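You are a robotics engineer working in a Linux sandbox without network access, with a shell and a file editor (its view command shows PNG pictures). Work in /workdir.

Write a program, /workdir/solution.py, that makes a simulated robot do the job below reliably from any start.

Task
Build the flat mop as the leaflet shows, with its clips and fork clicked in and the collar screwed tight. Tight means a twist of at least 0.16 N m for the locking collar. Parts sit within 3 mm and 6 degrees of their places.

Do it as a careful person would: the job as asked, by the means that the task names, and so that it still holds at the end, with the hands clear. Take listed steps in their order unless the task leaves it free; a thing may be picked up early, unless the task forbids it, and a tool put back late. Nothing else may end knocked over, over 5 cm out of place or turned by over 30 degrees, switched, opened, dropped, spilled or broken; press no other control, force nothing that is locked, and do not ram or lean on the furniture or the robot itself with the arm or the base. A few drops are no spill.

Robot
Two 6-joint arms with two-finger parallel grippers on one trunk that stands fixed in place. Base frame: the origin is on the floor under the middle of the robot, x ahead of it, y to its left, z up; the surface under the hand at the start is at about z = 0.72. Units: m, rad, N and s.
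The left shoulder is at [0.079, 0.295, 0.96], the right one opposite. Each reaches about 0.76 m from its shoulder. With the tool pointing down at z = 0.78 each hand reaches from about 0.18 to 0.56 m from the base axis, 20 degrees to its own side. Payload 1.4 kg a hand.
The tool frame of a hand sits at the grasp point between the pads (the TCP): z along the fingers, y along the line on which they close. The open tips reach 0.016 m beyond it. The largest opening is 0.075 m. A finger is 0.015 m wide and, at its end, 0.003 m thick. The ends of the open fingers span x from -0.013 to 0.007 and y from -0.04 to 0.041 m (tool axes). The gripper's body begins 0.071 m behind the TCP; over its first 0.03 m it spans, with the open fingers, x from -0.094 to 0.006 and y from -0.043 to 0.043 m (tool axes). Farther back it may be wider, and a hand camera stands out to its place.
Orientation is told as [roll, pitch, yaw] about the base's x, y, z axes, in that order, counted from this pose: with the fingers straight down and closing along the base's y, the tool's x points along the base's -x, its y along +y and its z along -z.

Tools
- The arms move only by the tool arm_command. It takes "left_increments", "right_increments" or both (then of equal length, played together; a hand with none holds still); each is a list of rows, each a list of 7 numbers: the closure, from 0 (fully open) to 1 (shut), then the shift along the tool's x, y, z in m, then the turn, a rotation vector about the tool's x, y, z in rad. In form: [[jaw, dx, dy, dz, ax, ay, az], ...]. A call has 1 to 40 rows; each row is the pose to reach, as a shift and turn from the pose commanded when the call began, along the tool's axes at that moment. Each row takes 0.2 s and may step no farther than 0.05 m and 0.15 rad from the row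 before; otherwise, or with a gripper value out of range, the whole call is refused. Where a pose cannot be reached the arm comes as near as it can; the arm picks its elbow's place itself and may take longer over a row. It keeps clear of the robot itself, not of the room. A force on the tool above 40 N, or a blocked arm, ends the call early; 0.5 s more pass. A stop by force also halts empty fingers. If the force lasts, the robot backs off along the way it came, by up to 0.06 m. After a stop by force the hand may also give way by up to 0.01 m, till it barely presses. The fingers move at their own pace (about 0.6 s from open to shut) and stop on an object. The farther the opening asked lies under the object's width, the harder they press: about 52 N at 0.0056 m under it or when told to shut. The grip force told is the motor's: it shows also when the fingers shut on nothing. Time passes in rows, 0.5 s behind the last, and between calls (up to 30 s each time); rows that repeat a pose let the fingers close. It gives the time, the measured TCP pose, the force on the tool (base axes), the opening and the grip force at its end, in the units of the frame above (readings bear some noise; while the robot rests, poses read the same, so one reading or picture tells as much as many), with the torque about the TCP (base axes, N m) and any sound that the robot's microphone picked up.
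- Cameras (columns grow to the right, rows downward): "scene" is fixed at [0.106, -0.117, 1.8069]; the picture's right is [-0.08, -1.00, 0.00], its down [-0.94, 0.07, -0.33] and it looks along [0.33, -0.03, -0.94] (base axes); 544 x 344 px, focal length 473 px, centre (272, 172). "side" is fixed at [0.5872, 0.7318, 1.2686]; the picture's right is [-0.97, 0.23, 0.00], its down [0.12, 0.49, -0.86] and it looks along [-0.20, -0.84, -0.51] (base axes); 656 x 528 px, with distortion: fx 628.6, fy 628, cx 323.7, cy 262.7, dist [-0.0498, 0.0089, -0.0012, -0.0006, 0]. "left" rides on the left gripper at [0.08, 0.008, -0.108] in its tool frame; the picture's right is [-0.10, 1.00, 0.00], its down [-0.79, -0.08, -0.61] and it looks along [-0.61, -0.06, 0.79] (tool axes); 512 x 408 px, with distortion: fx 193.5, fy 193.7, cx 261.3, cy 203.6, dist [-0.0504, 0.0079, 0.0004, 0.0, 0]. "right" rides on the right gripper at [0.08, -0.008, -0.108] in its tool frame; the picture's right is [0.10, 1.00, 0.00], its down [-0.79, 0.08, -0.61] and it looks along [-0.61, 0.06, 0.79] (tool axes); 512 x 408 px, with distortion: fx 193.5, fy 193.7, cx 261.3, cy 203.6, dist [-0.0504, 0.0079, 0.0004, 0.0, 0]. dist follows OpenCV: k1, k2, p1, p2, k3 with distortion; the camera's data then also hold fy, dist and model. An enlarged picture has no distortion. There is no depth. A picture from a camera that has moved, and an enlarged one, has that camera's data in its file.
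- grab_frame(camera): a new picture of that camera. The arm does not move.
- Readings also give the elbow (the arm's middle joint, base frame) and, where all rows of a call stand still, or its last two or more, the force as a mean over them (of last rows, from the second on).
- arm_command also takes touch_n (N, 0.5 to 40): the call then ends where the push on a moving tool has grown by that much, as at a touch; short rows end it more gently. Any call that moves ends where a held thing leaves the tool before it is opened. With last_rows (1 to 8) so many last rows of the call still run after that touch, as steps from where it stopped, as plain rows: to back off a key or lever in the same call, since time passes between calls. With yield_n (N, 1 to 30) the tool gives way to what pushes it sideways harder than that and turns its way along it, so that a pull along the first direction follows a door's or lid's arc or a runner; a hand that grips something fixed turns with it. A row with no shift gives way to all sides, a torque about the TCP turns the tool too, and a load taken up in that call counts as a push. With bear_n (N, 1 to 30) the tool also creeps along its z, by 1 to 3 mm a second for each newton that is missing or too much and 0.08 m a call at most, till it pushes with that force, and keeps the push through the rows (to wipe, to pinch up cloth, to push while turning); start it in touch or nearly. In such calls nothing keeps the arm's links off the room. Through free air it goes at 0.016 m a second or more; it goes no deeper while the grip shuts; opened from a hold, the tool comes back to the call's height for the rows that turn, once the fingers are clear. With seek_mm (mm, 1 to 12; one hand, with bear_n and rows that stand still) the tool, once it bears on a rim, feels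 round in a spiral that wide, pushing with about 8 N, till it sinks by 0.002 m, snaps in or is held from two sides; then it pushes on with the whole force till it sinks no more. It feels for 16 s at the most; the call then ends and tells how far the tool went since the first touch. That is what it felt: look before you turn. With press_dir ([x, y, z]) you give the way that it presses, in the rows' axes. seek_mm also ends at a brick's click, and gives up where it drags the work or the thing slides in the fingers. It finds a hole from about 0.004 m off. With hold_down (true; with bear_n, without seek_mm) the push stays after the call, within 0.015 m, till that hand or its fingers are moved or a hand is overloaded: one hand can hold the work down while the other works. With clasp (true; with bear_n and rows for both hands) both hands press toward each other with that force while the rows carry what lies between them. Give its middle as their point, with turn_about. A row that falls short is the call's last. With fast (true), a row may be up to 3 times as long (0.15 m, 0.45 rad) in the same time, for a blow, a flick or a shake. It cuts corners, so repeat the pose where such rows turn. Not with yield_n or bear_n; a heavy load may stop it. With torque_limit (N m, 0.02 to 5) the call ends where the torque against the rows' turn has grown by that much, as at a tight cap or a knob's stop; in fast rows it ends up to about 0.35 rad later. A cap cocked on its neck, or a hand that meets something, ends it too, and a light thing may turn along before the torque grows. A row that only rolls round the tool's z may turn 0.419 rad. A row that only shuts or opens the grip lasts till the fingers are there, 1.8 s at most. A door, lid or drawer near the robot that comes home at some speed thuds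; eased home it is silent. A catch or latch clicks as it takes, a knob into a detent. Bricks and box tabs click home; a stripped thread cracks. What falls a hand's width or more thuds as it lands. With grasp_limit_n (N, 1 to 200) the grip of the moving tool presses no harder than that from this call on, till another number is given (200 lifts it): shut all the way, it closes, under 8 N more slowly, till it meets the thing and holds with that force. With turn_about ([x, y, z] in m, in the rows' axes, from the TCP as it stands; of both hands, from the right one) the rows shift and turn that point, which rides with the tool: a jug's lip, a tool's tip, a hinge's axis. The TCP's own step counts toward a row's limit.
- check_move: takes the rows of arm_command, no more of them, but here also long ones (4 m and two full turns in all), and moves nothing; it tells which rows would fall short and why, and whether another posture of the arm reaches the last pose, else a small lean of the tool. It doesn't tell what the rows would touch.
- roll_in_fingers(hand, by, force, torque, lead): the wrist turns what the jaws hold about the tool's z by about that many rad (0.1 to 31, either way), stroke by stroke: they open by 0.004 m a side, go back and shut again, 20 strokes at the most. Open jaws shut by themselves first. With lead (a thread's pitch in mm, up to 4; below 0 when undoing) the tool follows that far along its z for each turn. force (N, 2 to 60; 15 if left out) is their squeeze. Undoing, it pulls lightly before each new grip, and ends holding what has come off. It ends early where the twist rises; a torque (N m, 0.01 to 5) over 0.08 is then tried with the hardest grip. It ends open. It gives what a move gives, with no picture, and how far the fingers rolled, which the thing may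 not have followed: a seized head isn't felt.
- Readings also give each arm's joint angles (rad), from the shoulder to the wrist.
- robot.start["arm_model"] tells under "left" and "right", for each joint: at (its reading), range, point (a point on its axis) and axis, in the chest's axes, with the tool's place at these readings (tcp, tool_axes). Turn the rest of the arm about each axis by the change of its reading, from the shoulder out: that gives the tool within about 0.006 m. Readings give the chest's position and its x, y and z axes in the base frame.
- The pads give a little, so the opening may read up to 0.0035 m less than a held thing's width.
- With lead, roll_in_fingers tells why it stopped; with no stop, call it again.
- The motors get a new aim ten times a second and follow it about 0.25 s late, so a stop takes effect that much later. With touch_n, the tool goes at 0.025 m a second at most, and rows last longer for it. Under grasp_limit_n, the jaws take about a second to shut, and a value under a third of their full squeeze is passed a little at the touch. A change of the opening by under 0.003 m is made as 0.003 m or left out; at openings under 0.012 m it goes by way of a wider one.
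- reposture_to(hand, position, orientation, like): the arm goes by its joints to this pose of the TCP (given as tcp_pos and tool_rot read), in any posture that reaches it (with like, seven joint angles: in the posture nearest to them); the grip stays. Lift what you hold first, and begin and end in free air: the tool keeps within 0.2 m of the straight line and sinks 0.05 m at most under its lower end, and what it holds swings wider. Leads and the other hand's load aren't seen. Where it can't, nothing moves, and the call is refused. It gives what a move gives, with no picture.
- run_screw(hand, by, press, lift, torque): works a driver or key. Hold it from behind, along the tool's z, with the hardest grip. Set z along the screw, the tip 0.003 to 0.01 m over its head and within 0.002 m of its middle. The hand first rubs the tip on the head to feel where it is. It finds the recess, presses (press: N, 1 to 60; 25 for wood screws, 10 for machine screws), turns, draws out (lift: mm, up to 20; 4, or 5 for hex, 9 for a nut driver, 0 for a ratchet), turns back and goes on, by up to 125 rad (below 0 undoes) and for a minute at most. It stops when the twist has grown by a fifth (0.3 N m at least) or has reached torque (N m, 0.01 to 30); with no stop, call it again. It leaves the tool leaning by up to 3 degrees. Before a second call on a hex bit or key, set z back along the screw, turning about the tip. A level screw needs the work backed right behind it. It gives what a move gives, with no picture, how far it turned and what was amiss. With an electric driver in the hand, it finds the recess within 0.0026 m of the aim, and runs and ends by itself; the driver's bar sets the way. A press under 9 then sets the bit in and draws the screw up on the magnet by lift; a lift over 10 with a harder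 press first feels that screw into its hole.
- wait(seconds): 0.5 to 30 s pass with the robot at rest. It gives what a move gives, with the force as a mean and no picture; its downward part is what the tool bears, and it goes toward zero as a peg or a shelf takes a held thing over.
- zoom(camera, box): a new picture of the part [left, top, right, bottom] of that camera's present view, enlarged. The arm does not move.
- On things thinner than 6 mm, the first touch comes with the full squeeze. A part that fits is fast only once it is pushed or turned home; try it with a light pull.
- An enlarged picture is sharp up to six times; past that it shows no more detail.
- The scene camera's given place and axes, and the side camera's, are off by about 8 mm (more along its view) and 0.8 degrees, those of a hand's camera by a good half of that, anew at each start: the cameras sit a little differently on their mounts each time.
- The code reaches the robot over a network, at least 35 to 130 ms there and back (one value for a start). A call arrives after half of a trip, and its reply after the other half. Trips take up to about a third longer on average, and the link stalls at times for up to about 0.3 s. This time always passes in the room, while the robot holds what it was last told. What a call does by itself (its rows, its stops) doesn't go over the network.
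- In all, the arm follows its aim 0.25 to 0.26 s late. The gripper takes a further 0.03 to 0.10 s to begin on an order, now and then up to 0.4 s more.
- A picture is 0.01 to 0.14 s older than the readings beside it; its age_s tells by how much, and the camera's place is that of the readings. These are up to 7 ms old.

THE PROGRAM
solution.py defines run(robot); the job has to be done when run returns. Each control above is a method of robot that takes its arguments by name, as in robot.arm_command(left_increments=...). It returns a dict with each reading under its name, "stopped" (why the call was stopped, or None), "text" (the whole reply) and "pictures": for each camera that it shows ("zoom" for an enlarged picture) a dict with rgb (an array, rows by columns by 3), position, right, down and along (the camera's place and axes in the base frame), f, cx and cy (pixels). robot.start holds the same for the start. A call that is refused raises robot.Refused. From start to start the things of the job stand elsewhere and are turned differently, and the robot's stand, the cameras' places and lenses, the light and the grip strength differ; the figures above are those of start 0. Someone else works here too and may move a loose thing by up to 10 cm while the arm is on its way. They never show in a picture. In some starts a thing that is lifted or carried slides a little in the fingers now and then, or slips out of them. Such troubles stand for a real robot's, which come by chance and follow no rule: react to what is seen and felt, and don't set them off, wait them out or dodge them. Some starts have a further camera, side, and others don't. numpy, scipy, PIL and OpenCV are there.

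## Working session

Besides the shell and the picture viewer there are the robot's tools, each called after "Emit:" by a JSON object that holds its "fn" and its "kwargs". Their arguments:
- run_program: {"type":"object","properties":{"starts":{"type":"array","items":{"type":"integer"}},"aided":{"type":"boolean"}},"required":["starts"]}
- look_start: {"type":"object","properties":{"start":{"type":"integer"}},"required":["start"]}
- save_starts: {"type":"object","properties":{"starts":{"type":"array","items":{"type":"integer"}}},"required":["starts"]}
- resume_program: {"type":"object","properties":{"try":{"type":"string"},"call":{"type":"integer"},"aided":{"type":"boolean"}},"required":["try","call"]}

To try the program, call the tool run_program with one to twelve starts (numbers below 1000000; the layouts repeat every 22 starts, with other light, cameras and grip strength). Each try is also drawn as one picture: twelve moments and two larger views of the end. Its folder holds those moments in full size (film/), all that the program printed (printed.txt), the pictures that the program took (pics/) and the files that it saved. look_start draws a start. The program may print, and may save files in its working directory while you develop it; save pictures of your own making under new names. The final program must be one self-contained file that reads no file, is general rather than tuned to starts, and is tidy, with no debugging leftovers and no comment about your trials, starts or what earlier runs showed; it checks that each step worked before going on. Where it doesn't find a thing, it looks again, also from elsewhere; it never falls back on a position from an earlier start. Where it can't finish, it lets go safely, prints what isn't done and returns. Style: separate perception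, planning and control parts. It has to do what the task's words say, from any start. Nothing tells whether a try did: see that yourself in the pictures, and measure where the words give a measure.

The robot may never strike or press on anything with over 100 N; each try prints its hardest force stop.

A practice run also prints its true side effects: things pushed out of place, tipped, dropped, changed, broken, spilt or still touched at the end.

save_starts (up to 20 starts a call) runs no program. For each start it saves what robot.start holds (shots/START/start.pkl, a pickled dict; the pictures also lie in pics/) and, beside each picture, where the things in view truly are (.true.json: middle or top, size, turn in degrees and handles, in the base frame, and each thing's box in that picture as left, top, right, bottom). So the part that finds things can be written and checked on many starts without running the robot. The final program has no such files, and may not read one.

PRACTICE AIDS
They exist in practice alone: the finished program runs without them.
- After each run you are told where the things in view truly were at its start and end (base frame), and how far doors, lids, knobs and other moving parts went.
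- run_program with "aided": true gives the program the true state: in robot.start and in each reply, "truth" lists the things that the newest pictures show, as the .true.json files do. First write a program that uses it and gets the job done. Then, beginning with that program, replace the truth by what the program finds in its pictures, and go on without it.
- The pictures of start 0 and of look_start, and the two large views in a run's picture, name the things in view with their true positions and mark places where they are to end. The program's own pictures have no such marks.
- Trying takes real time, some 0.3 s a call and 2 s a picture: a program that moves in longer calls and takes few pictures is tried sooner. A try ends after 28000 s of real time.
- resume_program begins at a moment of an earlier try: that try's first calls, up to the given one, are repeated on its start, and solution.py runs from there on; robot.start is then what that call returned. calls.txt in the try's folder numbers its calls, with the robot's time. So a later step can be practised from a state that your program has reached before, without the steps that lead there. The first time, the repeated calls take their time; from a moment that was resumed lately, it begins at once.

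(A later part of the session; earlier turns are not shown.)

```bash
cd /workdir && cat src/e_vision.py src/f_planning.py
```

```text
# =============================================================================
# Perception: the cameras and what is known of the table
# =============================================================================

def camera_pose(picture):
    axes = np.c_[picture["right"], picture["down"], picture["along"]]
    return pose(Rotation.from_matrix(axes).as_matrix(), picture["position"])


def around(point, radius):
    return point + radius * np.vstack([np.eye(3), -np.eye(3)])


def table_patch(xs, ys):
    return np.array(list(itertools.product(xs, ys, (TABLE_Z, TABLE_Z + 0.05))))


class Cameras:
    """Takes enlarged pictures of chosen places and gives each one its camera's true pose."""

    def __init__(self, link, arms):
        self.link, self.arms = link, arms
        self.lenses = link.readings["pictures"]
        self.mounts = {name: camera_pose(lens) for name, lens in self.lenses.items()}
        for hand, arm in arms.items():
            self.mounts[hand] = inv(arm.reading) @ self.mounts[hand]
        self.chromas = {name: (0.0, 0.0) for name in self.lenses}

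    def pose(self, name):
        return self.arms[name].tool @ self.mounts[name] if name in HANDS else self.mounts[name]

    def frame(self, name, points):
        """The part of the camera's plain picture that holds these points."""
        lens = self.lenses[name]
        size = np.array(lens["rgb"].shape[1::-1])
        if points is None:
            return [0, 0, *map(int, size)]
        local = apply(inv(self.pose(name)), points)
        rays = np.clip(local[:, :2] / np.maximum(local[:, 2:], 0.01), -1.6, 1.6)
        k1, k2 = lens.get("dist", (0, 0))[:2]
        squares = (rays**2).sum(axis=1, keepdims=True)
        uv = np.clip((lens["cx"], lens["cy"]) + lens["f"] * rays * (1 + k1 * squares + k2 * squares**2), 0, size)
        half = size / 2 * np.clip((np.ptp(uv, axis=0) / size).max(), 1 / 6, 1)
        middle = np.clip((uv.min(axis=0) + uv.max(axis=0)) / 2, half, size - half)
        return [int(v) for v in np.r_[middle - half, middle + half]]

    def look(self, name, points=None):
        reply = self.link.call("zoom", camera=name, box=self.frame(name, points))
        picture, blockers = reply["pictures"]["zoom"], []
        for hand, arm in self.arms.items():
            solids = finger_solids(arm.width) + ([] if hand == name else HAND_BODY if name not in HANDS else [])
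            if hand == name or name not in HANDS:
                blockers += [solid.moved(arm.tool) for solid in solids]
        return View(picture["rgb"], self.pose(name), picture["f"], (picture["cx"] - 0.5, picture["cy"] - 0.5),
                    self.chromas[name], blockers)

    def balance(self, name):
        """Learns the table's colour in this camera's pictures; gives its whole view."""
        view = self.look(name)
        uv = view.project(disc(0.2, 0.01) + (0.45, -0.1, TABLE_Z))
        self.chromas[name] = view.table_chroma = np.median(chroma(sample(view.image, uv[view.shows(uv)])), axis=1)
        return view

    def fit_mount(self, hand):
        """Corrects a hand camera's place by the open fingers that it shows; tells whether they were clear."""
        arm = self.arms[hand]
        view = self.look(hand, apply(arm.tool, mm((20, 57, 10), (-20, -57, 10))))
        view.camera, view.blockers = self.mounts[hand], []
        fit = fit_fingertips(view, arm.width)
        if fit.support > 0.8:
            self.mounts[hand] = inv(fit.pose) @ self.mounts[hand]
        return fit.support > 0.8

    def tiles(self, name):
        """Views that together cover the table."""
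        return [self.look(name, table_patch(xs, (y - 0.23, y + 0.23)))
                for y in (-0.45, -0.08, 0.29) for xs in ((0.2, 0.52), (0.46, 0.8))]


class World:
    """Where the plate, the parts and the things around them are."""

    def __init__(self, calibration):
        self.calibration = calibration
        self.built, self.loose = [], []
        self.stand = self.leaflet = self.bare = None
        self.wall = -0.55

    @property
    def plate(self):
        return self.calibration.plate()

    def built_things(self):
        return [Thing(PLATE, self.plate)] + [Thing(kind, self.plate @ seat) for kind, seat in self.built]

    def fixtures(self):
        return self.built_things() + [thing for thing in (self.stand, self.leaflet) if thing]

    def assembly(self):
        """The shape of the plate with the parts on it; those that may lie loosely only block the view."""
        return sum(((kind.shape if kind in (CLIP, FORK, SOCKET) else kind.shape.faceless(3 * MM)).moved(seat)
                    for kind, seat in self.built), PLATE.shape)

    def free_seats(self, step):
        return [seat for seat in step.seats if not any(seat is taken for _, taken in self.built)]

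    def obstacles(self, without=None):
        solids = [box((-1, -2, 0), (2, self.wall + 0.01, 2)), box((-1, 0.58, 0), (2, 2, 1.05))]
        solids += [solid for thing in self.built_things() for solid in thing.solids]
        solids += [thing.hull.grown(5 * MM) for thing in self.loose if thing is not without]
        return solids + [thing.hull.grown(margin) for thing, margin in ((self.stand, 2 * MM), (self.leaflet, 0.015)) if thing]

    def blockers(self, without=None):
        return [solid for thing in self.fixtures() + self.loose if thing is not without for solid in thing.solids]


@dataclass
class Load:
    """A part in a hand, with its poses in the tool's frame: as last seen, and as it was gripped or has slid to."""
    hand: str
    kind: Kind
    width: float
    pose: np.ndarray
    gripped: np.ndarray
    troubles: int = 0

    @property
    def cloud(self):
        return apply(self.pose, self.kind.cloud)

    @property
    def grasp(self):
        return Grasp(inv(self.pose), self.width)


def find_plate(cameras, wide):
    """The plate's pose as the scene camera sees it."""
    fits = []
    for place in teal_patches(wide):
        view = cameras.look("scene", around(place, 0.19))
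        fits.append(find_near(PLATE, rest_poses(PLATE, place), view, 0.06, 10))
        if fits[-1].score > SURE:
            break
    best = max(fits, key=lambda fit: fit.score, default=None)
    if best is None or best.score < LIKELY:
        raise Trouble("the plate is not in sight")
    return best.pose


def fit_plate(cameras, world, hand, radius=0.0, close_ups=(), load=None):
    """Fits the plate in a hand's view; with a radius, it is first searched for that far around its last place."""
    arm, T = cameras.arms[hand], world.plate
    views = [cameras.look(hand, np.vstack([around(corner, 0.01 + radius) for corner in world.built_things()[0].hull.corners])),
             *close_ups]
    things = world.loose + [world.stand] + [load and Thing(load.kind, arm.tool @ load.pose)]
    blockers = [solid for thing in things if thing for solid in thing.solids]
    shape, starts = world.assembly(), [T]
    if radius:
        turned, grain = [T @ turn(Z * a * radius) for a in (-4, -2, 0, 2, 4)], max(3 * MM, radius / 6)
        starts += match(shape, turned, disc(radius, grain), views[0], grain, blockers, keep=2)
    if radius > 0.02:
        starts.append(find_near(PLATE, turned[1:4], views[0], radius, 10, blockers).pose)
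    fit = max((fit_edges(shape, T, views, belief(0.01, 0.05), 4 * MM, blockers) for T in starts), key=lambda fit: fit.score)
    if fit.score < 0.45:
        raise Trouble("the plate is not where it was")
    return fit


def sight_plate(cameras, world, hand, *hints):
    """Fits the plate in a hand's view, which corrects both its place and the arm's errors; gives its pose."""
    arm, fit = cameras.arms[hand], fit_plate(cameras, world, hand, *hints)
    in_tool = inv(arm.tool) @ fit.pose
    world.calibration.update(hand, arm.reading, fit)
    return arm.tool @ in_tool


def sight_load(view, tool, load, blockers=()):
    """The load as a view shows it in the fingers, where it may have slid or swung."""
    pads, held = tool @ shift(PADS), shift(-PADS) @ load.gripped
    shape = load.kind.shape.moved(held)
    prior = belief(mm(2, 0.5, 2), np.array([0.7, 0.7, 0.7]) * DEG, tool[:3, :3])
    kept = fit_edges(shape, tool @ load.pose @ inv(held), [view], prior, 2.5 * MM, blockers, pads)
    swung = [pads @ turn(Y * a * DEG) for a in range(-42, 43, 6)]
    starts = match(shape, swung, disc(0.014, 2 * MM, tool[:3, 0], tool[:3, 2]), view, 2 * MM, blockers)
    prior = belief(mm(3, 0.5, 3), np.array([0.7, 3, 0.7]) * DEG, tool[:3, :3])
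    slid = max((fit_edges(shape, T, [view], prior, 3 * MM, blockers) for T in starts), key=lambda fit: fit.score, default=kept)
    note("   slid?", kept.score, slid.score, gap(pads, slid.pose)[:3] @ tool[:3, :3] * 1000, gap(pads, slid.pose)[3:] @ tool[:3, 1] / DEG)
    fit = slid if slid.score > kept.score + 0.15 else kept
    if fit.score < 0.35:
        raise Trouble(f"the {load.kind.name} is not seen in the fingers")
    seen = inv(tool) @ fit.pose @ held
    return replace(load, pose=seen, gripped=load.gripped if fit is kept else seen)


def sight_thing(cameras, world, hand, thing, radius):
    """The fit of a loose thing within the radius of its last place, in a hand's view."""
    kind, blockers = thing.kind, world.blockers(thing)
    view = cameras.look(hand, np.vstack([around(corner, radius + 0.005) for corner in thing.hull.corners]))
    lean = 2 * DEG if kind is TUBE else 0.6 * DEG
    prior = belief((0.02, 0.02, 2.5 * MM), (lean, lean, 0.3))
    turns = (0,) if not kind.period and thing.pose[2, 2] > 0.9 else (-10, 0, 10)
    poses = [turn(Z * a * DEG, thing.middle) @ thing.pose for a in turns]
    fits = [fit_edges(kind.shape, T, [view], prior, 3 * MM, blockers)
            for T in match(kind.shape, poses, disc(radius, 2 * MM), view, 2 * MM, blockers, keep=2)]
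    if kind is not TUBE and all(fit.score < 0.7 for fit in fits):
        fits.append(find_near(kind, rest_poses(kind, thing.middle, 1), view, radius, 2, blockers))
    fit = max(fits, key=lambda fit: fit.score, default=None)
    if fit is None or fit.score < LIKELY:
        raise Trouble(f"the {kind.name} is not where it was")
    if kind is SOCKET and abs(fit.pose[2, 2]) > 0.9:
        across = fit_edges(kind.shape, fit.pose @ turn(Z * np.pi / 2), [view], prior, 2 * MM, blockers)
        fit = max((fit, across), key=lambda fit: hole_darkness(fit.pose, view))
    return fit


def sight_tube(view, foot, blockers):
    """The pose of the tube, which leans by its play over the pose of its foot."""
    fits = []
    for T in match(TUBE.shape, [foot], disc(0.02, 1.5 * MM), view, 1.5 * MM, blockers):
        T = pose(align(Z, apply(T, TUBE_LENGTH * Z) - foot[:3, 3]) @ foot[:3, :3], foot[:3, 3])
        fits.append(fit_edges(TUBE.shape, T, [view], belief(1.5 * MM, 4 * DEG), 2 * MM, blockers, foot))
    fit = max(fits, key=lambda fit: fit.score, default=None)
    if fit is None or fit.score < LIKELY:
        raise Trouble("the tube is not seen in the socket")
    return fit.pose


def sight_seated(view, step, seat, blockers):
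    """The fit of a part in its seat or anywhere on the last of its way there."""
    kind, way = step.kind, seat[:3, :3] @ step.way
    rolled = [seat @ turn(X * a * DEG) for a in (range(-40, 41, 10) if kind is PIN else [0])]
    starts = match(kind.shape, rolled, np.outer(np.arange(-min(step.depth, 0.04), 2 * MM, 1.5 * MM), way), view, 1.5 * MM, blockers)
    prior = belief(2 * MM, np.array([10 if kind is PIN else 2, 2, 2]) * DEG, seat[:3, :3])
    fit = fit_edges(kind.shape, seat, [view], prior, 2.5 * MM, blockers)
    for T in starts:
        other = fit_edges(kind.shape, T, [view], prior, 2.5 * MM, blockers)
        fit = other if other.score > fit.score + 0.05 else fit
    return fit
# =============================================================================
# Planning: room to move
# =============================================================================

BODY_MARGIN = 3 * MM
LINK_BALLS = ([(1, Z * z, 0.05) for z in np.linspace(0, UPPER_ARM, 6)]
              + [(2, rot(-Y * FOREARM_BEND)[:, 2] * z + X * -0.02, 0.05) for z in np.linspace(0, FOREARM, 8)]
              + [(3, mm(0, 0, 20), 0.045), (3, mm(-60, 0, 74), 0.045), (3, mm(-60, 0, 30), 0.04)])
HAND_BALLS = [(6, mm(*point), radius * MM) for *point, radius in (
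    (-44, 0, -165, 45), (-44, 0, -115, 50), (-70, 0, -70, 62), (-15, 0, -70, 62), (-20, 0, -20, 55),
    (20, 0, -122, 25), (55, 0, -122, 25), (91, 0, -121, 30))]
FURNITURE = [box((-0.15, -0.44, 0), (0.165, 0.44, 0.875)), box((-0.07, -0.05, 0), (0.03, 0.05, 2)),
             box((-1, -2, 0), (2, 2, TABLE_Z))]
JOINT_ROOM, SPARE_REACH = 0.05, 0.006


def balls(frames, layout):
    """The centres (..., n, 3) and radii of balls that ride on an arm's links."""
    link, offset, radius = (np.array(column) for column in zip(*layout))
    frames = frames[..., link, :, :]
    return (frames[..., :3, :3] @ offset[..., None])[..., 0] + frames[..., :3, 3], radius


class Space:
    """The room that one arm has among solids and beside the other arm; errors are those of its calibration."""

    def __init__(self, hand, errors, solids, other_joints):
        self.hand, self.errors, self.solids = hand, errors, FURNITURE + list(solids)
        self.other = balls(links(other_hand(hand), other_joints), LINK_BALLS + HAND_BALLS)

    def strain(self, poses):
        """For tool poses (..., 4, 4): 0 with room in all joints, more near a limit, infinite out of reach."""
        q, _, spare = inverse(self.hand, shift(-self.errors[6:9]) @ poses)
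        q = q - self.errors[:6]
        room = np.delete(np.minimum(q - JOINT_LOW, JOINT_HIGH - q), 2, axis=-1).min(axis=-1)
        strain = ramp(room, 0.3, JOINT_ROOM) ** 2 + ramp(spare, 0.05, SPARE_REACH) ** 2
        return np.where((room > JOINT_ROOM) & (spare > SPARE_REACH), strain, np.inf)

    def clearance(self, q, width, load=None, enough=0.03):
        """For joint angles (m, 6): how far arm, hand and load (points in the tool frame) stay from everything."""
        frames = links(self.hand, np.atleast_2d(q))
        local = hand_cloud(width) if load is None else np.vstack([hand_cloud(width), load])
        centres, radii = balls(frames, LINK_BALLS[2:])
        points = np.concatenate([centres, local @ frames[:, 6, :3, :3].transpose(0, 2, 1) + frames[:, 6, None, :3, 3]], 1)
        radii = np.r_[radii, np.full(len(BODY_CLOUD), BODY_MARGIN), np.zeros(len(local) - len(BODY_CLOUD))]
        low, high = (points - radii[:, None]).min(axis=1) - enough, (points + radii[:, None]).max(axis=1) + enough
        least = np.full(len(points), enough)
        for solid in self.solids:
            near = ((solid.low < high) & (solid.high > low)).all(axis=1)
            if near.any():
                least[near] = np.minimum(least[near], (solid.distance(points[near]) - radii).min(axis=1))
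        outer = np.r_[:len(LINK_BALLS) - 2, len(LINK_BALLS) - 2:len(radii):7]
        apart = cdist(points[:, outer].reshape(-1, 3), self.other[0]).reshape(len(points), len(outer), -1)
        return np.minimum(least, (apart - radii[outer, None] - self.other[1]).min(axis=(1, 2)) - 0.015)

    def clearance_at(self, poses, width, load=None):
        """The clearance at tool poses (..., 4, 4)."""
        q = inverse(self.hand, poses)[0]
        return self.clearance(q.reshape(-1, 6), width, load).reshape(q.shape[:-1])

    def admits(self, tool, width):
        """Whether the hand can be at a pose, if only just."""
        return inverse(self.hand, tool)[2] > 0 and self.clearance_at(tool, width) > -2 * MM

    def route(self, start, goal, width, load=None, margin=0.022):
        """Joint angles to pass through from start to goal, or None: the shortest free way in a lazy roadmap."""
        ends = np.array([start, goal])
        tools = forward(self.hand, ends)
        allowed = np.minimum(self.clearance(ends, width, load), margin) - 2 * MM
        nodes = [start, goal]
        for T in tools:
            inward = unit((ARM_BASE[self.hand] - T[:3, 3]) * (1, 1, 0))
            for step in (0.04 * Z, 0.09 * Z, 0.16 * Z + 0.04 * inward, 0.1 * Z + 0.1 * inward, -0.07 * T[:3, 2],
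                         -0.14 * T[:3, 2]):
                if inverse(self.hand, shift(step) @ T)[2] > 0:
                    nodes.append(inverse(self.hand, shift(step) @ T)[0])
        chance = np.random.default_rng(0)
        nodes += list(start + (goal - start) * chance.random((60, 1))
                      + chance.normal((0, -0.35, 0, 0, 0, 0), (0.35, 0.3, 0.3, 0.3, 0.2, 0.3), (60, 6)))
        nodes = np.clip(nodes, JOINT_LOW + 0.05, JOINT_HIGH - 0.05)
        nodes[:, 2] = np.maximum(nodes[:, 2], FOREARM_BEND + 0.35)
        nodes[:2] = ends

        def free(q):
            places = forward(self.hand, q)[:, None, :3, 3]
            needed = (allowed + 0.15 * np.linalg.norm(places - tools[:, :3, 3], axis=-1)).min(axis=1)
            return self.clearance(q, width, load) > np.minimum(needed, margin)

        nodes = nodes[np.r_[True, True, free(nodes[2:])]]
        length = joint_distance(nodes[:, None], nodes)
        cost, checked = length + 0.05, set()
        for _ in range(300):
            before = dijkstra(cost, indices=0, return_predecessors=True)[1]
            if before[1] < 0:
                break
            path = [1]
            while path[0] != 0:
                path.insert(0, before[path[0]])
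            for a, b in zip(path, path[1:]):
                if (a, b) not in checked:
                    checked.add((a, b))
                    if not free(np.linspace(nodes[a], nodes[b], int(length[a, b] / 0.015) + 3)[1:-1]).all():
                        cost[a, b] = cost[b, a] = np.inf
                        break
            else:
                return nodes[path]
        return None


def joint_distance(a, b):
    """About how far the hand's parts travel between two postures."""
    return np.linalg.norm((a - b) * (0.5, 0.5, 0.45, 0.25, 0.18, 0.12), axis=-1)


def other_hand(hand):
    return HANDS[hand == "left"]


def parked(hand):
    """Joint angles with the arm folded back and its camera over the table."""
    return np.array([-0.3 if hand == "left" else 0.3, -0.75, 2.2, 1.05, 0, 0])


def viewpoints(space, target, distances, width, load=None, margin=0.03, count=400):
    """Free joint angles at which the hand's camera sees a target past the fingers, the nearest distances first."""
    chance, sight, found = np.random.default_rng(1), unit((-0.35, 0, 0.94)), []
    for distance in distances:
        yaws = heading(target - ARM_BASE[space.hand]) + chance.uniform(-1.4, 1.4, count)
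        R = spins(Z, yaws) @ spins(-Y, chance.uniform(-0.5, 0.9, count)) @ TOOL_DOWN
        poses = transforms(R, target - R @ (CAMERA + distance * sight))
        poses = poses[space.strain(poses) < 0.7][:40]
        if len(poses):
            found += list(inverse(space.hand, poses[space.clearance_at(poses, width, load) >= margin])[0])
        if len(found) >= 25:
            break
    return found


def beside(space, tool, load, point):
    """A pose near the tool's from which its camera sees the most around a point past the load and the fingers."""
    poses = np.array([shift(offset) @ tool for offset in np.vstack([ring(r, 0.006, 12) for r in (0.035, 0.05)])])
    solids = finger_solids(load.width) + [load.kind.hull.moved(load.pose)]
    spots = np.vstack([point + ring(0.012, z, 8) for z in (0, -0.022)])
    unseen = np.array([hidden(solids, CAMERA, apply(inv(T), spots), 2 * MM).mean() for T in poses])
    cost = 3 * unseen + 0.3 * space.strain(poses) + 10 * np.linalg.norm((poses - tool)[:, :3, 3], axis=1)
    return poses[np.where(space.clearance_at(poses, load.width, load.cloud) > 5 * MM, cost, np.inf).argmin()]
```

```bash
cd /workdir && cat src/g_transfer.py src/h_control.py
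```

```text
# =============================================================================
# Planning: how a part gets to its seat
# =============================================================================

HOVER, STAND_OFF, FINGER_GAP = mm(4, 60, 20)
REGRASP_COST = 2.5


@dataclass(eq=False)
class Station:
    """A pose in which a part lies or may be put, and the shift from there to where it is free of it."""
    pose: np.ndarray
    out: np.ndarray
    seat: np.ndarray = None
    final: bool = False


@dataclass
class Visit:
    """A hand at a station, with the part's pose there and the grasp on it."""
    hand: str
    station: Station
    pose: np.ndarray
    grasp: Grasp

    @property
    def tool(self):
        return self.pose @ self.grasp.tool


def seat_stations(world, step):
    return [Station(world.plate @ seat, -(step.depth + HOVER) * (world.plate @ seat)[:3, :3] @ step.way, seat, True)
            for seat in world.free_seats(step)]


def free_spots(world, radius, most, without=None):
    """Bare places on the table with that much room around them, spread out, the roomiest first."""
    room = cv2.distanceTransform(world.bare.astype(np.uint8), cv2.DIST_L2, 3)[::5, ::5].ravel() * CELL
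    places = GRID[::5, ::5].reshape(-1, 2)
    keep = (room > radius) & (np.abs(places[:, 0] - 0.45) < 0.19) & (np.abs(places[:, 1]) < 0.5)
    places = np.c_[places[keep], np.full(keep.sum(), TABLE_Z + 0.01)]
    apart = np.min([solid.distance(places) for solid in world.obstacles(without)], axis=0)
    spots = []
    for k in np.argsort(-np.minimum(apart, 0.07) + 0.1 * np.abs(places[:, 0] - 0.42) + 0.03 * np.abs(places[:, 1])):
        if apart[k] > radius + 0.012 and all(np.linalg.norm(places[k] - spot) > 0.07 for spot in spots):
            spots.append(places[k])
    return spots[:most]


def relay_stations(world, kind, without=None):
    """Where a part can be put down to be taken anew."""
    rests = {FORK: kind.rests[:2], TUBE: []}.get(kind, kind.rests[:1])
    poses = [shift((*spot[:2], 0)) @ turn(Z * yaw) @ rest for spot in free_spots(world, 0.012 + kind.radius / 2, 14, without)
             for rest in rests for yaw in np.arange(0, max(kind.period if rest[2, 2] > 0.99 else 6.28, 0.1), 30 * DEG)]
    if kind is COLLAR:
        poses.append(world.stand.pose @ shift(STAND_HEIGHT * Z))
    return [Station(T, 0.02 * Z) for T in poses]


class Transfer:
    """Finds the cheapest chain of grasps over stations to a seat. Collisions are checked only where it matters."""

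    def __init__(self, kind, stations, spaces, grasps):
        self.stations, self.spaces, self.grasps = stations, spaces, grasps
        self.parts = np.array([station.pose for station in stations])[:, None] @ kind.twins
        self.tools = self.parts[:, :, None] @ np.array([grasp.tool for grasp in grasps])
        self.final = np.array([station.final for station in stations])
        self.outs = np.array([station.out for station in stations])
        self.cost = np.full((len(spaces),) + self.tools.shape[:3], np.inf)
        self.checked = np.zeros(self.cost.shape, bool)
        lowest = (self.tools[..., 2, :3] @ Solid(hand_cloud(0.03)).corners[ConvexHull(hand_cloud(0.03)).vertices].T).min(-1)
        index = np.nonzero((self.tools[..., 2, 2] < 0.2) & (lowest + self.tools[..., 2, 3] > TABLE_Z))
        tools = self.tools[index]
        tilt, sight = np.arccos(np.clip(-tools[:, 2, 2], -1, 1)), np.arccos(-tools[:, 2, :3] @ unit(PADS - CAMERA))
        awkward = (tilt**2 + 0.6 * ramp(sight, 50 * DEG, 90 * DEG)) * (1 + self.final[index[0]])
        awkward += np.array([grasp.cost for grasp in grasps])[index[2]] / 2
        for cost, space in zip(self.cost, spaces):
            cost[index] = awkward + space.strain(self.ways(tools, self.outs[index[0]])).max(axis=1) * 0.6

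    @staticmethod
    def ways(tools, outs):
        """For tool poses at stations (n, 4, 4): these, and the ends of the ways with the part and without it."""
        poses = np.repeat(tools[:, None], 3, axis=1)
        poses[:, 1, :3, 3] += outs
        poses[:, 2, :3, 3] -= STAND_OFF * tools[:, :3, 2]
        return poses

    def check(self, h, s, g, rank):
        """Adds the collisions to the costs of a hand's most promising visits at a station."""
        rank = np.where(self.checked[h, s], np.inf, self.cost[h, s] + rank)
        rank[:, g] -= 0.3
        order = np.argsort(rank, axis=None)[:8]
        v, g = np.unravel_index(order[np.isfinite(rank.ravel()[order])], rank.shape)
        ends = self.ways(self.tools[s, v, g], self.outs[s])
        poses = np.concatenate([ends, (ends[:, :1] + ends[:, 1:]) / 2], axis=1)
        clear = self.spaces[h].clearance_at(poses, max(self.grasps[k].width for k in g) + FINGER_GAP).min(axis=1)
        self.cost[h, s, v, g] += np.where(clear > 0.5 * MM, 0.5 * ramp(clear, 5 * MM, 0), np.inf)
        self.checked[h, s, v, g] = True

    def first_visit(self, held=None):
        """The visit that picks the part up at the first station or, held = (hand, grasp) as indices, puts it down."""
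        for _ in range(400):
            visits = self.cost.min(axis=2)
            value = np.where(self.final, 0, np.inf)
            for _ in range(4):
                carried = (visits + value[:, None]).min(axis=1)
                value = np.where(self.final, 0, REGRASP_COST + (visits + carried[:, None]).min(axis=(0, 2)))
            carried = (visits + value[:, None]).min(axis=1)
            if not np.isfinite(carried[held] if held else value[0]):
                break
            chain, s, grip = [], 0, held
            while not chain or not self.final[s]:
                if grip is None:
                    grip = np.unravel_index((visits[:, s] + carried).argmin(), carried.shape)
                    chain.append((grip[0], s, grip[1], carried[grip[0]]))
                (h, g), before = grip, s
                s = (visits[h, :, g] + value).argmin()
                chain.append((h, s, g, visits[h, before] if len(chain) else np.where(np.arange(len(self.grasps)) == g, 0, np.inf)))
                grip = None
            open_ones = [(h, s, g, rank) for h, s, g, rank in chain if not self.checked[h, s, self.cost[h, s, :, g].argmin(), g]]
            if not open_ones:
                self.chain = [Visit(self.spaces[h].hand, self.stations[s], self.parts[s, self.cost[h, s, :, g].argmin()],
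                                    self.grasps[g]) for h, s, g, _ in chain]
                self.total = carried[held] if held else value[0] - REGRASP_COST
                return self.chain[0]
            for entry in open_ones:
                self.check(*entry)
        raise Trouble("no way to the seat was found")


def spaces_for(world, without=None):
    return [Space(hand, world.calibration.errors(hand), world.obstacles(without), parked(other_hand(hand)))
            for hand in HANDS]


def plan_pick(world, step, thing):
    lift = STAND_HEIGHT + 0.01 if thing.kind is TUBE else 0.03
    stations = [Station(thing.pose, lift * Z)] + seat_stations(world, step) + relay_stations(world, step.kind, thing)
    return Transfer(step.kind, stations, spaces_for(world, thing), step.kind.grasps).first_visit()


def plan_place(world, step, load):
    stations, grasps = seat_stations(world, step) + relay_stations(world, step.kind), [load.grasp] + step.kind.grasps
    return Transfer(step.kind, stations, spaces_for(world), grasps).first_visit((HANDS.index(load.hand), 0))


def plan_aside(world, load):
    """The visit that puts a held part down on any free place."""
    stations = [replace(station, final=True) for station in relay_stations(world, load.kind)]
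    return Transfer(load.kind, stations, spaces_for(world), [load.grasp]).first_visit((HANDS.index(load.hand), 0))


def plan_press(world, step, seat):
    """The visit in which fingertips push a part into its seat with the least give in the arm."""
    part, choices = world.plate @ seat, []
    way = part[:3, :3] @ step.way
    for space in spaces_for(world):
        for T in part @ step.kind.twins:
            tools = T @ np.array([press.tool for press in step.presses])
            for press, tool, strain in zip(step.presses, tools, space.strain(tools) + space.strain(shift(-0.03 * way) @ tools)):
                if strain < np.inf:
                    lead = give(space.hand, inverse(space.hand, tool)[0], apply(tool, FINGER_REACH * Z), -20 * Z)
                    choices.append((10 * np.abs(lead).max() + 0.3 * strain, space, Visit(space.hand, None, T, press)))
    for _, space, visit in sorted(choices, key=lambda choice: choice[0]):
        poses = np.array([shift(-back * way) @ visit.tool for back in mm(7, 30)])
        if space.clearance_at(poses, visit.grasp.width).min() > 4 * MM:
            return visit
    raise Trouble(f"no hand can push on the {step.kind.name}")


def plan_orbit(world, collar):
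    """The hand and its poses, in the collar's frame, for the longest clockwise stroke round the tube."""
    yaws, best = np.arange(360, 0, -6) * DEG, (0, None, None)
    for space in spaces_for(world):
        for tilt in np.r_[-80:-40:5, 45:81:5] * DEG:
            R = spins(Z, yaws) @ rot(-Y * tilt) @ TOOL_DOWN
            local = transforms(R, COLLAR_GRIP * Z - R @ PADS)
            strain = space.strain(collar @ local)
            free = strain < 0.8
            if free.sum() > best[0]:
                poses = collar @ local[free]
                clear = np.minimum(space.clearance_at(poses, COLLAR_WIDTH + FINGER_GAP),
                                   space.clearance_at(poses @ shift(-0.04 * Z), COLLAR_WIDTH + FINGER_GAP))
                free[free] = clear > 6 * MM
                smooth = np.abs(np.diff(inverse(space.hand, collar @ local)[0], axis=0, append=0)).max(axis=1) < 0.3
                smooth[-1] = True
                for start in np.flatnonzero(free):
                    count = np.argmin(np.r_[np.roll(free & np.roll(smooth, 1), -start)[:25], False])
                    if count > best[0]:
                        best = count, space.hand, np.roll(local, -start, axis=0)[:count]
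    if best[0] < 4:
        raise Trouble("no hand can turn the collar")
    return best[1:]
# =============================================================================
# Control: the arms
# =============================================================================

ROW_SHIFT, ROW_TURN, MOST_ROWS = 0.04, 0.11, 40


def eased(count):
    """Shares of a way for that many rows, the first and last ones shorter."""
    steps = np.minimum(np.minimum(np.arange(count), np.arange(count)[::-1]) + 1.0, 2)
    return np.cumsum(steps) / steps.sum()


def joint_rows(hand, start, goal, pace=1.0):
    shares = np.linspace(0, 1, 41)
    T = forward(hand, start + np.outer(shares, goal - start))
    turns = Rotation.from_matrix(T[1:, :3, :3] @ T[:-1, :3, :3].transpose(0, 2, 1)).magnitude()
    effort = np.maximum(np.linalg.norm(np.diff(T[:, :3, 3], axis=0), axis=1) / ROW_SHIFT, turns / ROW_TURN) / pace
    effort = np.r_[0, np.cumsum(effort + 1e-9)]
    shares = np.interp(eased(int(effort[-1]) + 2) * effort[-1], effort, shares)
    return list(forward(hand, start + np.outer(shares, goal - start)))


def line_rows(start, goal, step=0.012):
    way = gap(start, goal)
    count = int(max(np.linalg.norm(way[:3]) / step, np.linalg.norm(way[3:]) / (0.6 * ROW_TURN))) + 1
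    return [nudge(start, way * (k + 1) / count) for k in range(count)]


class Arm:
    """One soft arm. It is told true poses, which its calibration turns into those of its readings.

    Its aim is the pose last commanded; the sounds heard during its calls are kept.
    """

    def __init__(self, link, hand, calibration):
        self.link, self.hand, self.calibration = link, hand, calibration
        self.closure, self.aim, self.heard = 1 - self.width / WIDEST, self.reading, []

    def read(self, name):
        return np.array(self.link.readings[f"{self.hand}_{name}"], float)

    @property
    def reading(self):
        return pose(Rotation.from_euler("xyz", self.read("tool_rot")).as_matrix() @ TOOL_DOWN, self.read("tcp_pos"))

    @property
    def tool(self):
        return self.calibration.tool(self.hand, self.reading)

    @property
    def joints(self):
        return inverse(self.hand, self.tool)[0]

    @property
    def width(self):
        return float(self.read("gripper_width"))

    @property
    def push(self):
        """The force that the tool exerts."""
        return -self.read("wrist_force")

    def posture(self, tool=None):
        """The joint readings, now or when the tool has this pose."""
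        return inverse(self.hand, self.reading if tool is None else self.calibration.reading(self.hand, tool))[0]

    def play(self, aims, may_stop=False, **options):
        """Runs through the aims in as many calls as they need; tells whether nothing stopped the arm."""
        while len(aims):
            steps = inv(self.aim) @ np.array(aims[:MOST_ROWS])
            turns = Rotation.from_matrix(steps[:, :3, :3]).as_rotvec()
            count = np.argmax(np.r_[np.linalg.norm(turns, axis=1), np.inf] > 2)
            rows = np.c_[np.full(len(steps), np.clip(self.closure, 0, 1)), steps[:, :3, 3], turns][:count]
            reply = self.link.call("arm_command", **{f"{self.hand}_increments": rows.tolist()}, **options)
            self.heard += re.findall(r"heard: (.*)", reply["text"])
            self.aim, aims = aims[count - 1], aims[count:]
            if reply["stopped"] or "out of reach" in reply["text"]:
                self.aim = self.reading
            if reply["stopped"]:
                if not may_stop:
                    raise Trouble(f"the {self.hand} arm {reply['stopped']}")
                return False
        return True

    def follow(self, postures, pace=1.0, **options):
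        postures = [inverse(self.hand, self.aim)[0], *postures]
        aims = [T for a, b in zip(postures, postures[1:]) for T in joint_rows(self.hand, a, b, pace)]
        return self.play(aims + aims[-1:] * 2, **options)

    def travel(self, route):
        self.follow([self.posture(T) for T in forward(self.hand, route[1:])])

    def slide(self, tool, step=0.012, **options):
        """Goes straight to a pose, keeping the lead that the aim has now; tells whether no touch ended it."""
        lead = gap(self.reading, self.aim)
        aims = [nudge(self.calibration.reading(self.hand, T), lead) for T in line_rows(self.tool, tool, step)]
        return self.play(aims + aims[-1:] * 2, **options)

    def exert(self, force, point, torque=0 * Z, anchor=None):
        """Leans on what the hand touches so as to exert about this force at a point; tells whether the arm could."""
        q = self.posture(anchor)
        return self.follow([q + give(self.hand, q, point, force, torque)], 0.3, may_stop=True)

    def relax(self):
        self.follow([self.posture()], 0.4)

    def open_to(self, width):
        self.closure = 1 - min(width, WIDEST) / WIDEST
        self.play([self.aim])

    def clicked(self):
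        return any("snap" in sound or "click" in sound for sound in self.heard[-1:])

    @contextmanager
    def way_back(self, width=None):
        """If the work within fails, the hand goes back to where it is now, first opening to the width if one is given."""
        start = self.tool
        try:
            yield
        except Trouble:
            self.relax()
            if width:
                self.open_to(width)
            self.slide(start, 0.006)
            raise


class Approach:
    """Stops of an arm near one pose, each with a run-up in which every joint moves as it will along the way.

    So play and friction act alike at each stop, and what the aim must lead by is learnt from the earlier ones.
    """

    def __init__(self, arm, tool, way):
        back = arm.posture(shift(-0.012 * unit(way)) @ tool) - arm.posture(tool)
        self.arm, self.way, self.leads = arm, unit(way), []
        self.run_up = np.where(back < -0.002, -1, 1) * np.clip(np.abs(back), 0.018, 0.07)

    def settle(self, tool, tolerance=np.inf, point=PADS):
        """Comes to the pose, again and again till a point of the tool is that near its line."""
        arm, goal = self.arm, self.arm.posture(tool)
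        for attempt in range(6):
            aim = goal + (np.mean(self.leads[-4:], axis=0) if self.leads else 0)
            arm.follow([aim + self.run_up, aim + self.run_up, aim], 0.5)
            self.leads.append(aim - arm.posture())
            miss = apply(arm.tool, point) - apply(tool, point)
            note("   settle", miss * 1000)
            if np.hypot(np.linalg.norm(np.cross(miss, self.way)), miss @ self.way / 4) < tolerance * (1 + attempt / 4):
                break


class Link:
    """The connection to the robot, with its newest readings."""

    def __init__(self, robot):
        self.robot, self.readings = robot, robot.start

    def call(self, name, **arguments):
        try:
            reply = getattr(self.robot, name)(**arguments)
        except self.robot.Refused as refusal:
            raise Trouble(f"{name} was refused: {refusal}") from refusal
        if "left_tcp_pos" in reply:
            self.readings = reply
        return reply
```

```bash
cd /workdir && cat src/i_worker.py src/j_fitter.py
```

```text
# =============================================================================
# Control: looking around, taking and putting down
# =============================================================================

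class Worker:
    """Moves the arms among the things on the table and keeps the world up to date."""

    def __init__(self, robot):
        self.link, calibration = Link(robot), Calibration()
        self.arms = {hand: Arm(self.link, hand, calibration) for hand in HANDS}
        self.cameras, self.world = Cameras(self.link, self.arms), World(calibration)
        self.load = None
        self.unknown, self.mistaken = [], []

    def space(self, hand):
        return Space(hand, self.world.calibration.errors(hand), self.world.obstacles() + self.unknown,
                     self.arms[other_hand(hand)].joints)

    def cargo(self, hand):
        return self.load.cloud if self.load and self.load.hand == hand else None

    def travel(self, hand, joints):
        arm = self.arms[hand]
        route = self.space(hand).route(arm.joints, joints, arm.width, self.cargo(hand))
        if route is None:
            raise Trouble(f"the {hand} arm finds no free way")
        arm.travel(route)

    def park(self, *hands):
        for hand in hands:
            if joint_distance(self.arms[hand].joints, parked(hand)) > 0.03:
                self.travel(hand, parked(hand))

    def go(self, hand, tool):
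        self.park(other_hand(hand))
        self.travel(hand, inverse(hand, tool)[0])

    def wake(self):
        """Parks the arms over whatever lies below them, and fits the cameras and the arms to the scene."""
        world, cameras = self.world, self.cameras
        for hand, arm in self.arms.items():
            self.unknown = [box((0.3, -1, 0), (1, 1, min(arm.tool[2, 3] - 0.03, 0.99)))]
            world.wall = min(-0.62, arm.tool[1, 3] - 0.1)
            if arm.width < WIDEST - 2 * MM:
                arm.open_to(WIDEST)
            self.park(hand)
        wide = {name: cameras.balance(name) for name in cameras.lenses}["scene"]
        world.calibration.loosen_plate(0, find_plate(cameras, wide))
        mounted = {hand: cameras.fit_mount(hand) for hand in HANDS}
        seen = world.plate
        for hand in HANDS:
            sight_plate(cameras, world, hand, 0.05)
        cameras.mounts["scene"] = shift((world.plate - seen)[:3, 3]) @ cameras.mounts["scene"]
        wide.camera = cameras.pose("scene")
        world.leaflet = next(iter(search(LEAFLET, [wide], world.built_things(), 1, doubt=10)), None)
        tiles = cameras.tiles("scene")
        world.wall = right_edge(bare_table(tiles))
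        world.stand = next(iter(search(STAND, tiles, world.fixtures(), 1, doubt=6)), None)
        self.unknown = [box((0.15, -1, 0), (1, 1, TABLE_Z + 0.085))]
        if world.stand:
            self.unknown.append(drum(((0.04, 0), (0.04, 0.23)), world.stand.pose, 12))
        for hand in HANDS:
            self.calibrate(hand, mounted[hand])
        self.unknown = []

    def calibrate(self, hand, mounted):
        """Looks at the plate from postures that differ as much as they can."""
        arm = self.arms[hand]
        self.park(other_hand(hand))
        choices = viewpoints(self.space(hand), self.world.plate[:3, 3], (0.25, 0.3, 0.36, 0.43, 0.5), WIDEST)
        visited = [arm.joints]
        for _ in range(4 if choices else 0):
            visited.append(max(choices, key=lambda q: min(np.linalg.norm(q - other) for other in visited)))
            with suppress(Trouble):
                self.travel(hand, visited[-1])
                mounted = mounted or self.cameras.fit_mount(hand)
                sight_plate(self.cameras, self.world, hand, 0.03 if len(visited) < 4 else 0.012)

    def outlooks(self):
        """Sets of views of the table, from the scene camera first and then from elsewhere."""
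        views = self.cameras.tiles("scene")
        self.world.bare = bare_table(views)
        yield views
        for hand in HANDS[::-1]:
            yield self.cameras.tiles(hand)

    def survey(self, kinds, rests=1):
        """Finds the plate, the stand and the loose parts of these kinds, in the first so many of their rests."""
        world, cameras = self.world, self.cameras
        self.park(*HANDS)
        seen = PLATE.twin_near(find_plate(cameras, cameras.look("scene")), world.plate)
        world.loose, world.stand = [], None
        world.calibration.loosen_plate(0.02, seen)
        sight_plate(cameras, world, "left" if self.cargo("right") is not None else "right", 0.03)
        correction = gap(seen, world.plate) * (1, 1, 1, 0, 0, 1)
        cameras.mounts["scene"] = nudge(shift(seen[:3, 3]), correction) @ shift(-seen[:3, 3]) @ cameras.mounts["scene"]
        wanted = [kind for kind in (STAND, TUBE, CLIP, COLLAR, PIN, FORK, SOCKET) if kind in kinds or kind is STAND]
        found = {kind: [] for kind in wanted}
        for views in self.outlooks():
            known = world.built_things() + [world.leaflet] * bool(world.leaflet)
            for kind in wanted:
                count = max(kinds.count(kind), 1)
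                if kind is TUBE and found[STAND]:
                    found[TUBE] = find_tube(views, found[STAND][0], known, rests != 1)
                elif sum(thing.score > GOOD for thing in found[kind]) < count:
                    found[kind] = search(kind, views, known, count, rests, found=found[kind], mistaken=self.mistaken)
                known += [thing for thing in found[kind][:count] if thing.score > FAINT]
            world.stand = next((thing for thing in known if thing.kind is STAND), None)
            world.loose = [thing for thing in known if thing.kind in kinds and thing in found[thing.kind]]
            if world.stand and sum(thing.score > GOOD for thing in world.loose) == len(kinds):
                break

    def pick(self, visit, thing):
        """Takes a part as a visit says, after a close look at it; tells whether it lay as the visit supposed."""
        arm, planned = self.arms[visit.hand], thing.pose
        self.park(other_hand(arm.hand))
        arm.open_to(visit.grasp.width + FINGER_GAP)
        hover = visit.tool @ shift(-STAND_OFF * Z)
        self.go(arm.hand, hover)
        approach = Approach(arm, hover, hover[:3, 2])
        approach.settle(hover)
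        try:
            thing.pose = thing.kind.twin_near(sight_thing(self.cameras, self.world, arm.hand, thing, 0.02).pose, planned)
        except Trouble:
            self.mistaken.append(thing)
            raise
        tool = thing.pose @ inv(planned) @ visit.tool
        change = gap(visit.tool, tool)
        if np.linalg.norm(change[:3]) > 10 * MM or np.linalg.norm(change[3:]) > 6 * DEG:
            return False
        approach.settle(tool @ shift(-STAND_OFF * Z), 1 * MM)
        with arm.way_back(visit.grasp.width + FINGER_GAP):
            arm.slide(tool, 0.006)
            note("pick miss", gap(tool, arm.tool)[:3] * 1000)
            if np.linalg.norm(gap(arm.tool, tool)[:3]) > 5 * MM:
                raise Trouble(f"the fingers met something on the way to the {thing.kind.name}")
            off = gap(shift(PADS), inv(arm.tool) @ tool @ shift(PADS)) * (1, 0, 1, 0, 1, 0)
            arm.open_to(0)
            if abs(arm.width + 1.5 * MM - visit.grasp.width) > 5 * MM:
                raise Trouble(f"the fingers missed the {thing.kind.name}")
        self.world.loose.remove(thing)
        in_hand = nudge(shift(PADS), off) @ shift(-PADS) @ inv(visit.grasp.tool)
        self.load = Load(arm.hand, thing.kind, visit.grasp.width, in_hand, in_hand)
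        arm.slide(shift(visit.station.out) @ arm.tool, 0.008)
        self.check_load()
        return True

    def holds(self):
        return self.load is not None and abs(self.arms[self.load.hand].width + 1.5 * MM - self.load.width) < 8 * MM

    def check_load(self, also=()):
        """Measures how the part sits in the fingers; gives the view, which also holds the further points."""
        load, arm = self.load, self.arms[self.load.hand]
        if not self.holds():
            raise Trouble(f"the {load.kind.name} has slipped out of the fingers")
        corners = apply(arm.tool @ load.pose, load.kind.hull.corners)
        view = self.cameras.look(load.hand, np.vstack([around(point, 0.012) for point in (*corners, *also)]))
        self.load = sight_load(view, arm.tool, load, self.world.blockers())
        return view

    def let_go(self):
        """Opens the fingers and draws them back; gives the part's pose."""
        load, self.load = self.load, None
        arm = self.arms[load.hand]
        part = arm.tool @ load.pose
        arm.open_to(load.width + FINGER_GAP * 0.8)
        arm.slide(arm.tool @ shift(-STAND_OFF * Z), 0.008)
        return part

    def put_down(self, visit):
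        """Sets the held part down at a station on the way, and looks where it has come to lie."""
        arm = self.arms[visit.hand]
        self.go(arm.hand, shift(visit.station.out) @ visit.tool)
        with suppress(Trouble):
            self.check_load()
        tool = visit.pose @ inv(self.load.pose)
        Approach(arm, tool, -Z).settle(shift(0.01 * Z) @ tool, 2 * MM)
        arm.slide(shift(-3 * MM * Z) @ tool, 0.002)
        note("down", gap(tool, arm.tool)[:3] * 1000, arm.push)
        arm.relax()
        thing = Thing(self.load.kind, visit.pose)
        self.let_go()
        self.world.loose.append(thing)
        thing.pose = sight_thing(self.cameras, self.world, arm.hand, thing, 0.01).pose
        return thing
# =============================================================================
# Control: fitting the parts
# =============================================================================

HOPS = [mm((0, 0), (1.4, 0), (-1.4, 0)), mm((0, 0), (2.8, 0), (-2.8, 0), (0, 1.3), (0, -1.3)),
        mm((1.4, 1.3), (-1.4, -1.3), (1.4, -1.3), (-1.4, 1.3))]


class Fitter(Worker):
    """Puts parts into their seats."""

    def lacking(self, step, seat):
        """How far the held part still has to go to a seat's pose, by the arm's readings."""
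        return (seat - self.arms[self.load.hand].tool @ self.load.pose)[:3, 3] @ seat[:3, :3] @ step.way

    def advance(self, step, seat, depth, pace=0.003):
        """Moves the held part along its way till it should have entered that deep; gives how deep it has."""
        arm, way = self.arms[self.load.hand], seat[:3, :3] @ step.way
        arm.slide(shift((self.lacking(step, seat) - step.depth + depth) * way) @ arm.tool, pace)
        return step.depth - self.lacking(step, seat)

    def line_up(self, step, visit, tolerance=0.55 * MM):
        """Brings the held part by sight to just before its seat; gives the seat's pose and the approach."""
        arm, before, seat = self.arms[visit.hand], shift(-(step.depth + HOVER) * step.way), visit.pose
        tip = step.way * (step.kind.hull.corners @ step.way).max()
        way = seat[:3, :3] @ step.way
        target = shift(-6 * MM * way) @ seat @ before @ inv(self.load.pose)
        self.go(arm.hand, shift(-0.008 * way) @ target)
        approach = Approach(arm, target, way)
        for attempt in range(5):
            approach.settle(target, 0.45 * MM if attempt else np.inf, apply(self.load.pose, tip))
            close_up = self.check_load(also=[apply(seat @ before, tip) + 0.012 * way])
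            plate = sight_plate(self.cameras, self.world, arm.hand, 0 if attempt else 0.01, [close_up], self.load)
            part = arm.tool @ self.load.pose
            seat = step.kind.twin_near(plate @ visit.station.seat, part)
            target = seat @ before @ inv(self.load.pose)
            miss = apply(inv(seat @ before) @ part, tip) - tip
            aside, lean = np.linalg.norm(np.cross(miss, step.way)), np.linalg.norm(gap(part, seat)[3:])
            note("line", attempt, miss * 1000, gap(part, seat)[3:] / DEG)
            if not self.space(arm.hand).admits(seat @ inv(self.load.pose), self.load.width):
                raise Trouble(f"the {step.kind.name} has slid too far in the fingers")
            if aside < tolerance * (1 + attempt / 4) and lean < 1.5 * DEG and abs(miss @ step.way) < 2 * MM:
                break
        return seat, approach

    def line_up_collar(self, step, visit):
        """Brings the collar over the tube, whose top it would hide from there and is so seen from beside it."""
        arm, before = self.arms[visit.hand], shift((step.depth + HOVER) * Z)
        top = apply(self.world.plate @ TUBE_SEAT, TUBE_LENGTH * Z)
        look = beside(self.space(arm.hand), visit.pose @ before @ inv(self.load.pose), self.load, top)
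        self.go(arm.hand, shift(0.01 * Z) @ look)
        approach = Approach(arm, look, -Z)
        approach.settle(look)
        view = self.check_load(also=[top - 0.04 * Z, *around(top, 0.015)])
        blockers = Thing(COLLAR, arm.tool @ self.load.pose).solids
        plate = sight_plate(self.cameras, self.world, arm.hand, 0.01, (), self.load)
        view.camera = self.cameras.pose(arm.hand)
        seat = COLLAR.twin_near(sight_tube(view, plate @ TUBE_SEAT, blockers) @ inv(TUBE_SEAT) @ COLLAR_SEAT, visit.pose)
        target = seat @ before @ inv(self.load.pose)
        arm.slide(shift(0.008 * Z) @ target)
        approach.settle(target, 0.5 * MM)
        return seat, approach

    def probe(self, step, seat):
        """Tells whether the held part goes into the opening that it stands before."""
        arm, way = self.arms[self.load.hand], seat[:3, :3] @ step.way
        for depth in mm(15, 30, 41, 53) if step.kind is COLLAR else mm(12):
            entered = self.advance(step, seat, depth)
            note("IN", step.kind.name, "entered", entered * 1000, "of", depth * 1000, arm.push)
            if entered < depth - 5 * MM and step.kind is not PIN:
                arm.exert(4 * way, apply(arm.tool, PADS))
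                entered = step.depth - self.lacking(step, seat)
                note("  nudged", entered * 1000, arm.push)
            if entered < depth - 6.5 * MM:
                return False
        return True

    def enter(self, step, visit):
        """Feels for the opening: a part that lands on the rim is lifted and tried a little aside. Gives the seat."""
        arm = self.arms[visit.hand]
        for hops in HOPS:
            seat, approach = (self.line_up_collar if step.kind is COLLAR else self.line_up)(step, visit)
            start = arm.tool
            sideways = np.c_[unit(np.cross(start[:3, 1], approach.way)), start[:3, 1]]
            for hop in hops:
                if hop.any():
                    note("hop", hop * 1000)
                    approach.settle(shift(sideways @ hop) @ start, 0.5 * MM)
                with arm.way_back():
                    if self.probe(step, seat):
                        return seat
                arm.relax()
                arm.slide(shift(-0.004 * approach.way) @ start, 0.004)
            self.world.calibration.loosen_plate(2 * MM)
        raise Trouble(f"the {step.kind.name} does not go in")

    def bear(self, arm, point, forces):
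        """Presses down harder and harder till there is a click."""
        for force in forces:
            if arm.clicked() or not arm.exert(-force * Z, apply(arm.tool, point)):
                break
            note("PRESS", force, apply(arm.tool, point) * 1000, arm.push, arm.heard)
        arm.relax()

    def press(self, step, seat, short=0.0):
        """Pushes a part that lies that far short of its seat home with the fingertips; tells whether it clicked."""
        visit = plan_press(self.world, step, seat)
        arm, on_plate = self.arms[visit.hand], inv(self.world.plate) @ visit.tool
        way = visit.pose[:3, :3] @ step.way
        self.park(other_hand(arm.hand))
        arm.open_to(visit.grasp.width)
        self.go(arm.hand, shift(0.025 * Z - (short + 0.015) * way) @ visit.tool)
        approach = Approach(arm, visit.tool, way)
        approach.settle(shift(0.012 * Z - (short + 0.013) * way) @ visit.tool)
        tool = sight_plate(self.cameras, self.world, arm.hand, 0.01) @ on_plate
        approach.settle(shift(-(short + 0.012) * way) @ tool, 1 * MM)
        arm.heard = []
        with arm.way_back():
            arm.slide(shift(4 * MM * way) @ tool, 0.003)
            note("pushed", gap(tool, arm.tool)[:3] * 1000, arm.push)
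            if step.kind is not PIN:
                self.bear(arm, FINGER_REACH * Z, (8, 16, 22, 28, 34))
        arm.slide(shift(-0.025 * way) @ arm.tool, 0.008)
        return arm.clicked()

    def insert(self, step, visit):
        """Takes the held part to its seat, pushes it in and lets it go; tells whether it clicked."""
        arm = self.arms[visit.hand]
        arm.heard = []
        seat = self.enter(step, visit)
        way, depth = seat[:3, :3] @ step.way, step.depth - (0.022 if step.kind is COLLAR else 0)
        try:
            if self.lacking(step, seat) > 2 * MM:
                self.advance(step, seat, depth + 2 * MM, 0.005 if step.kind is COLLAR else 0.003)
            note("LACK", self.lacking(step, seat) * 1000, arm.push)
            if step.kind in (CLIP, FORK):
                self.bear(arm, PADS, (9, 14, 18))
            else:
                arm.exert((2 if step.kind is PIN else 5) * way, apply(arm.tool, PADS))
                note("LACK", self.lacking(step, seat) * 1000, arm.push, arm.heard)
                arm.relax()
        except Trouble as trouble:
            print(trouble)
            arm.relax()
        self.let_go()
        self.world.built.append((step.kind, visit.station.seat))
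        return arm.clicked()

    def inspect(self, step, seat, hand):
        """How a hand's camera sees a fitted part: its pose in its seat's frame, and the fit's score."""
        self.world.calibration.loosen_plate(3 * MM)
        T = sight_plate(self.cameras, self.world, hand, 0.02) @ seat
        corners = apply(T, step.kind.hull.corners)
        view = self.cameras.look(hand, np.vstack([around(corner, 0.012) for corner in corners]))
        others = [solid.moved(T @ inv(seat) @ at) for kind, at in [(PLATE, np.eye(4))] + self.world.built if at is not seat
                  for solid in kind.shape.solids]
        fit = sight_seated(view, step, T, others + [solid for thing in self.world.loose for solid in thing.solids])
        _seated(view, step, T, fit, others)
        return inv(T) @ fit.pose, fit.score

    def square_pin(self, visit):
        """Pinches the pin's head once more, which turns it flat."""
        arm, tool = self.arms[visit.hand], visit.station.seat @ visit.grasp.tool
        self.park(other_hand(arm.hand))
        arm.open_to(visit.grasp.width + FINGER_GAP)
        hover = self.world.plate @ tool @ shift(-0.03 * Z)
        self.go(arm.hand, hover)
        approach = Approach(arm, hover, hover[:3, 2])
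        approach.settle(hover)
        tool = sight_plate(self.cameras, self.world, arm.hand, 0.01) @ tool
        approach.settle(tool @ shift(-0.012 * Z), 0.6 * MM)
        with arm.way_back(visit.grasp.width + FINGER_GAP):
            arm.slide(tool, 0.004)
            arm.open_to(0)
            arm.open_to(visit.grasp.width + FINGER_GAP * 0.8)
        arm.slide(arm.tool @ shift(-STAND_OFF * Z), 0.008)

    def fit(self, step, visit):
        """Puts the held part into its seat and sees to it that it is home."""
        kind, seat = step.kind, visit.station.seat
        clicked = self.insert(step, visit)
        off, score = self.inspect(step, seat, visit.hand)
        if kind in (CLIP, FORK) and not clicked:
            clicked = self.press(step, seat)
            if not clicked:
                self.world.built.pop()
                raise Trouble(f"the {kind.name} does not click")
        for _ in range(3 if kind is PIN else 0):
            short, roll = -off[0, 3], wrap(rotvec(off[:3, :3])[0], np.pi / 2)
            if short > 1.8 * MM:
                self.press(step, seat, short)
            elif abs(roll) < 4 * DEG:
                break
            self.square_pin(visit)
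            off, score = self.inspect(step, seat, visit.hand)
```

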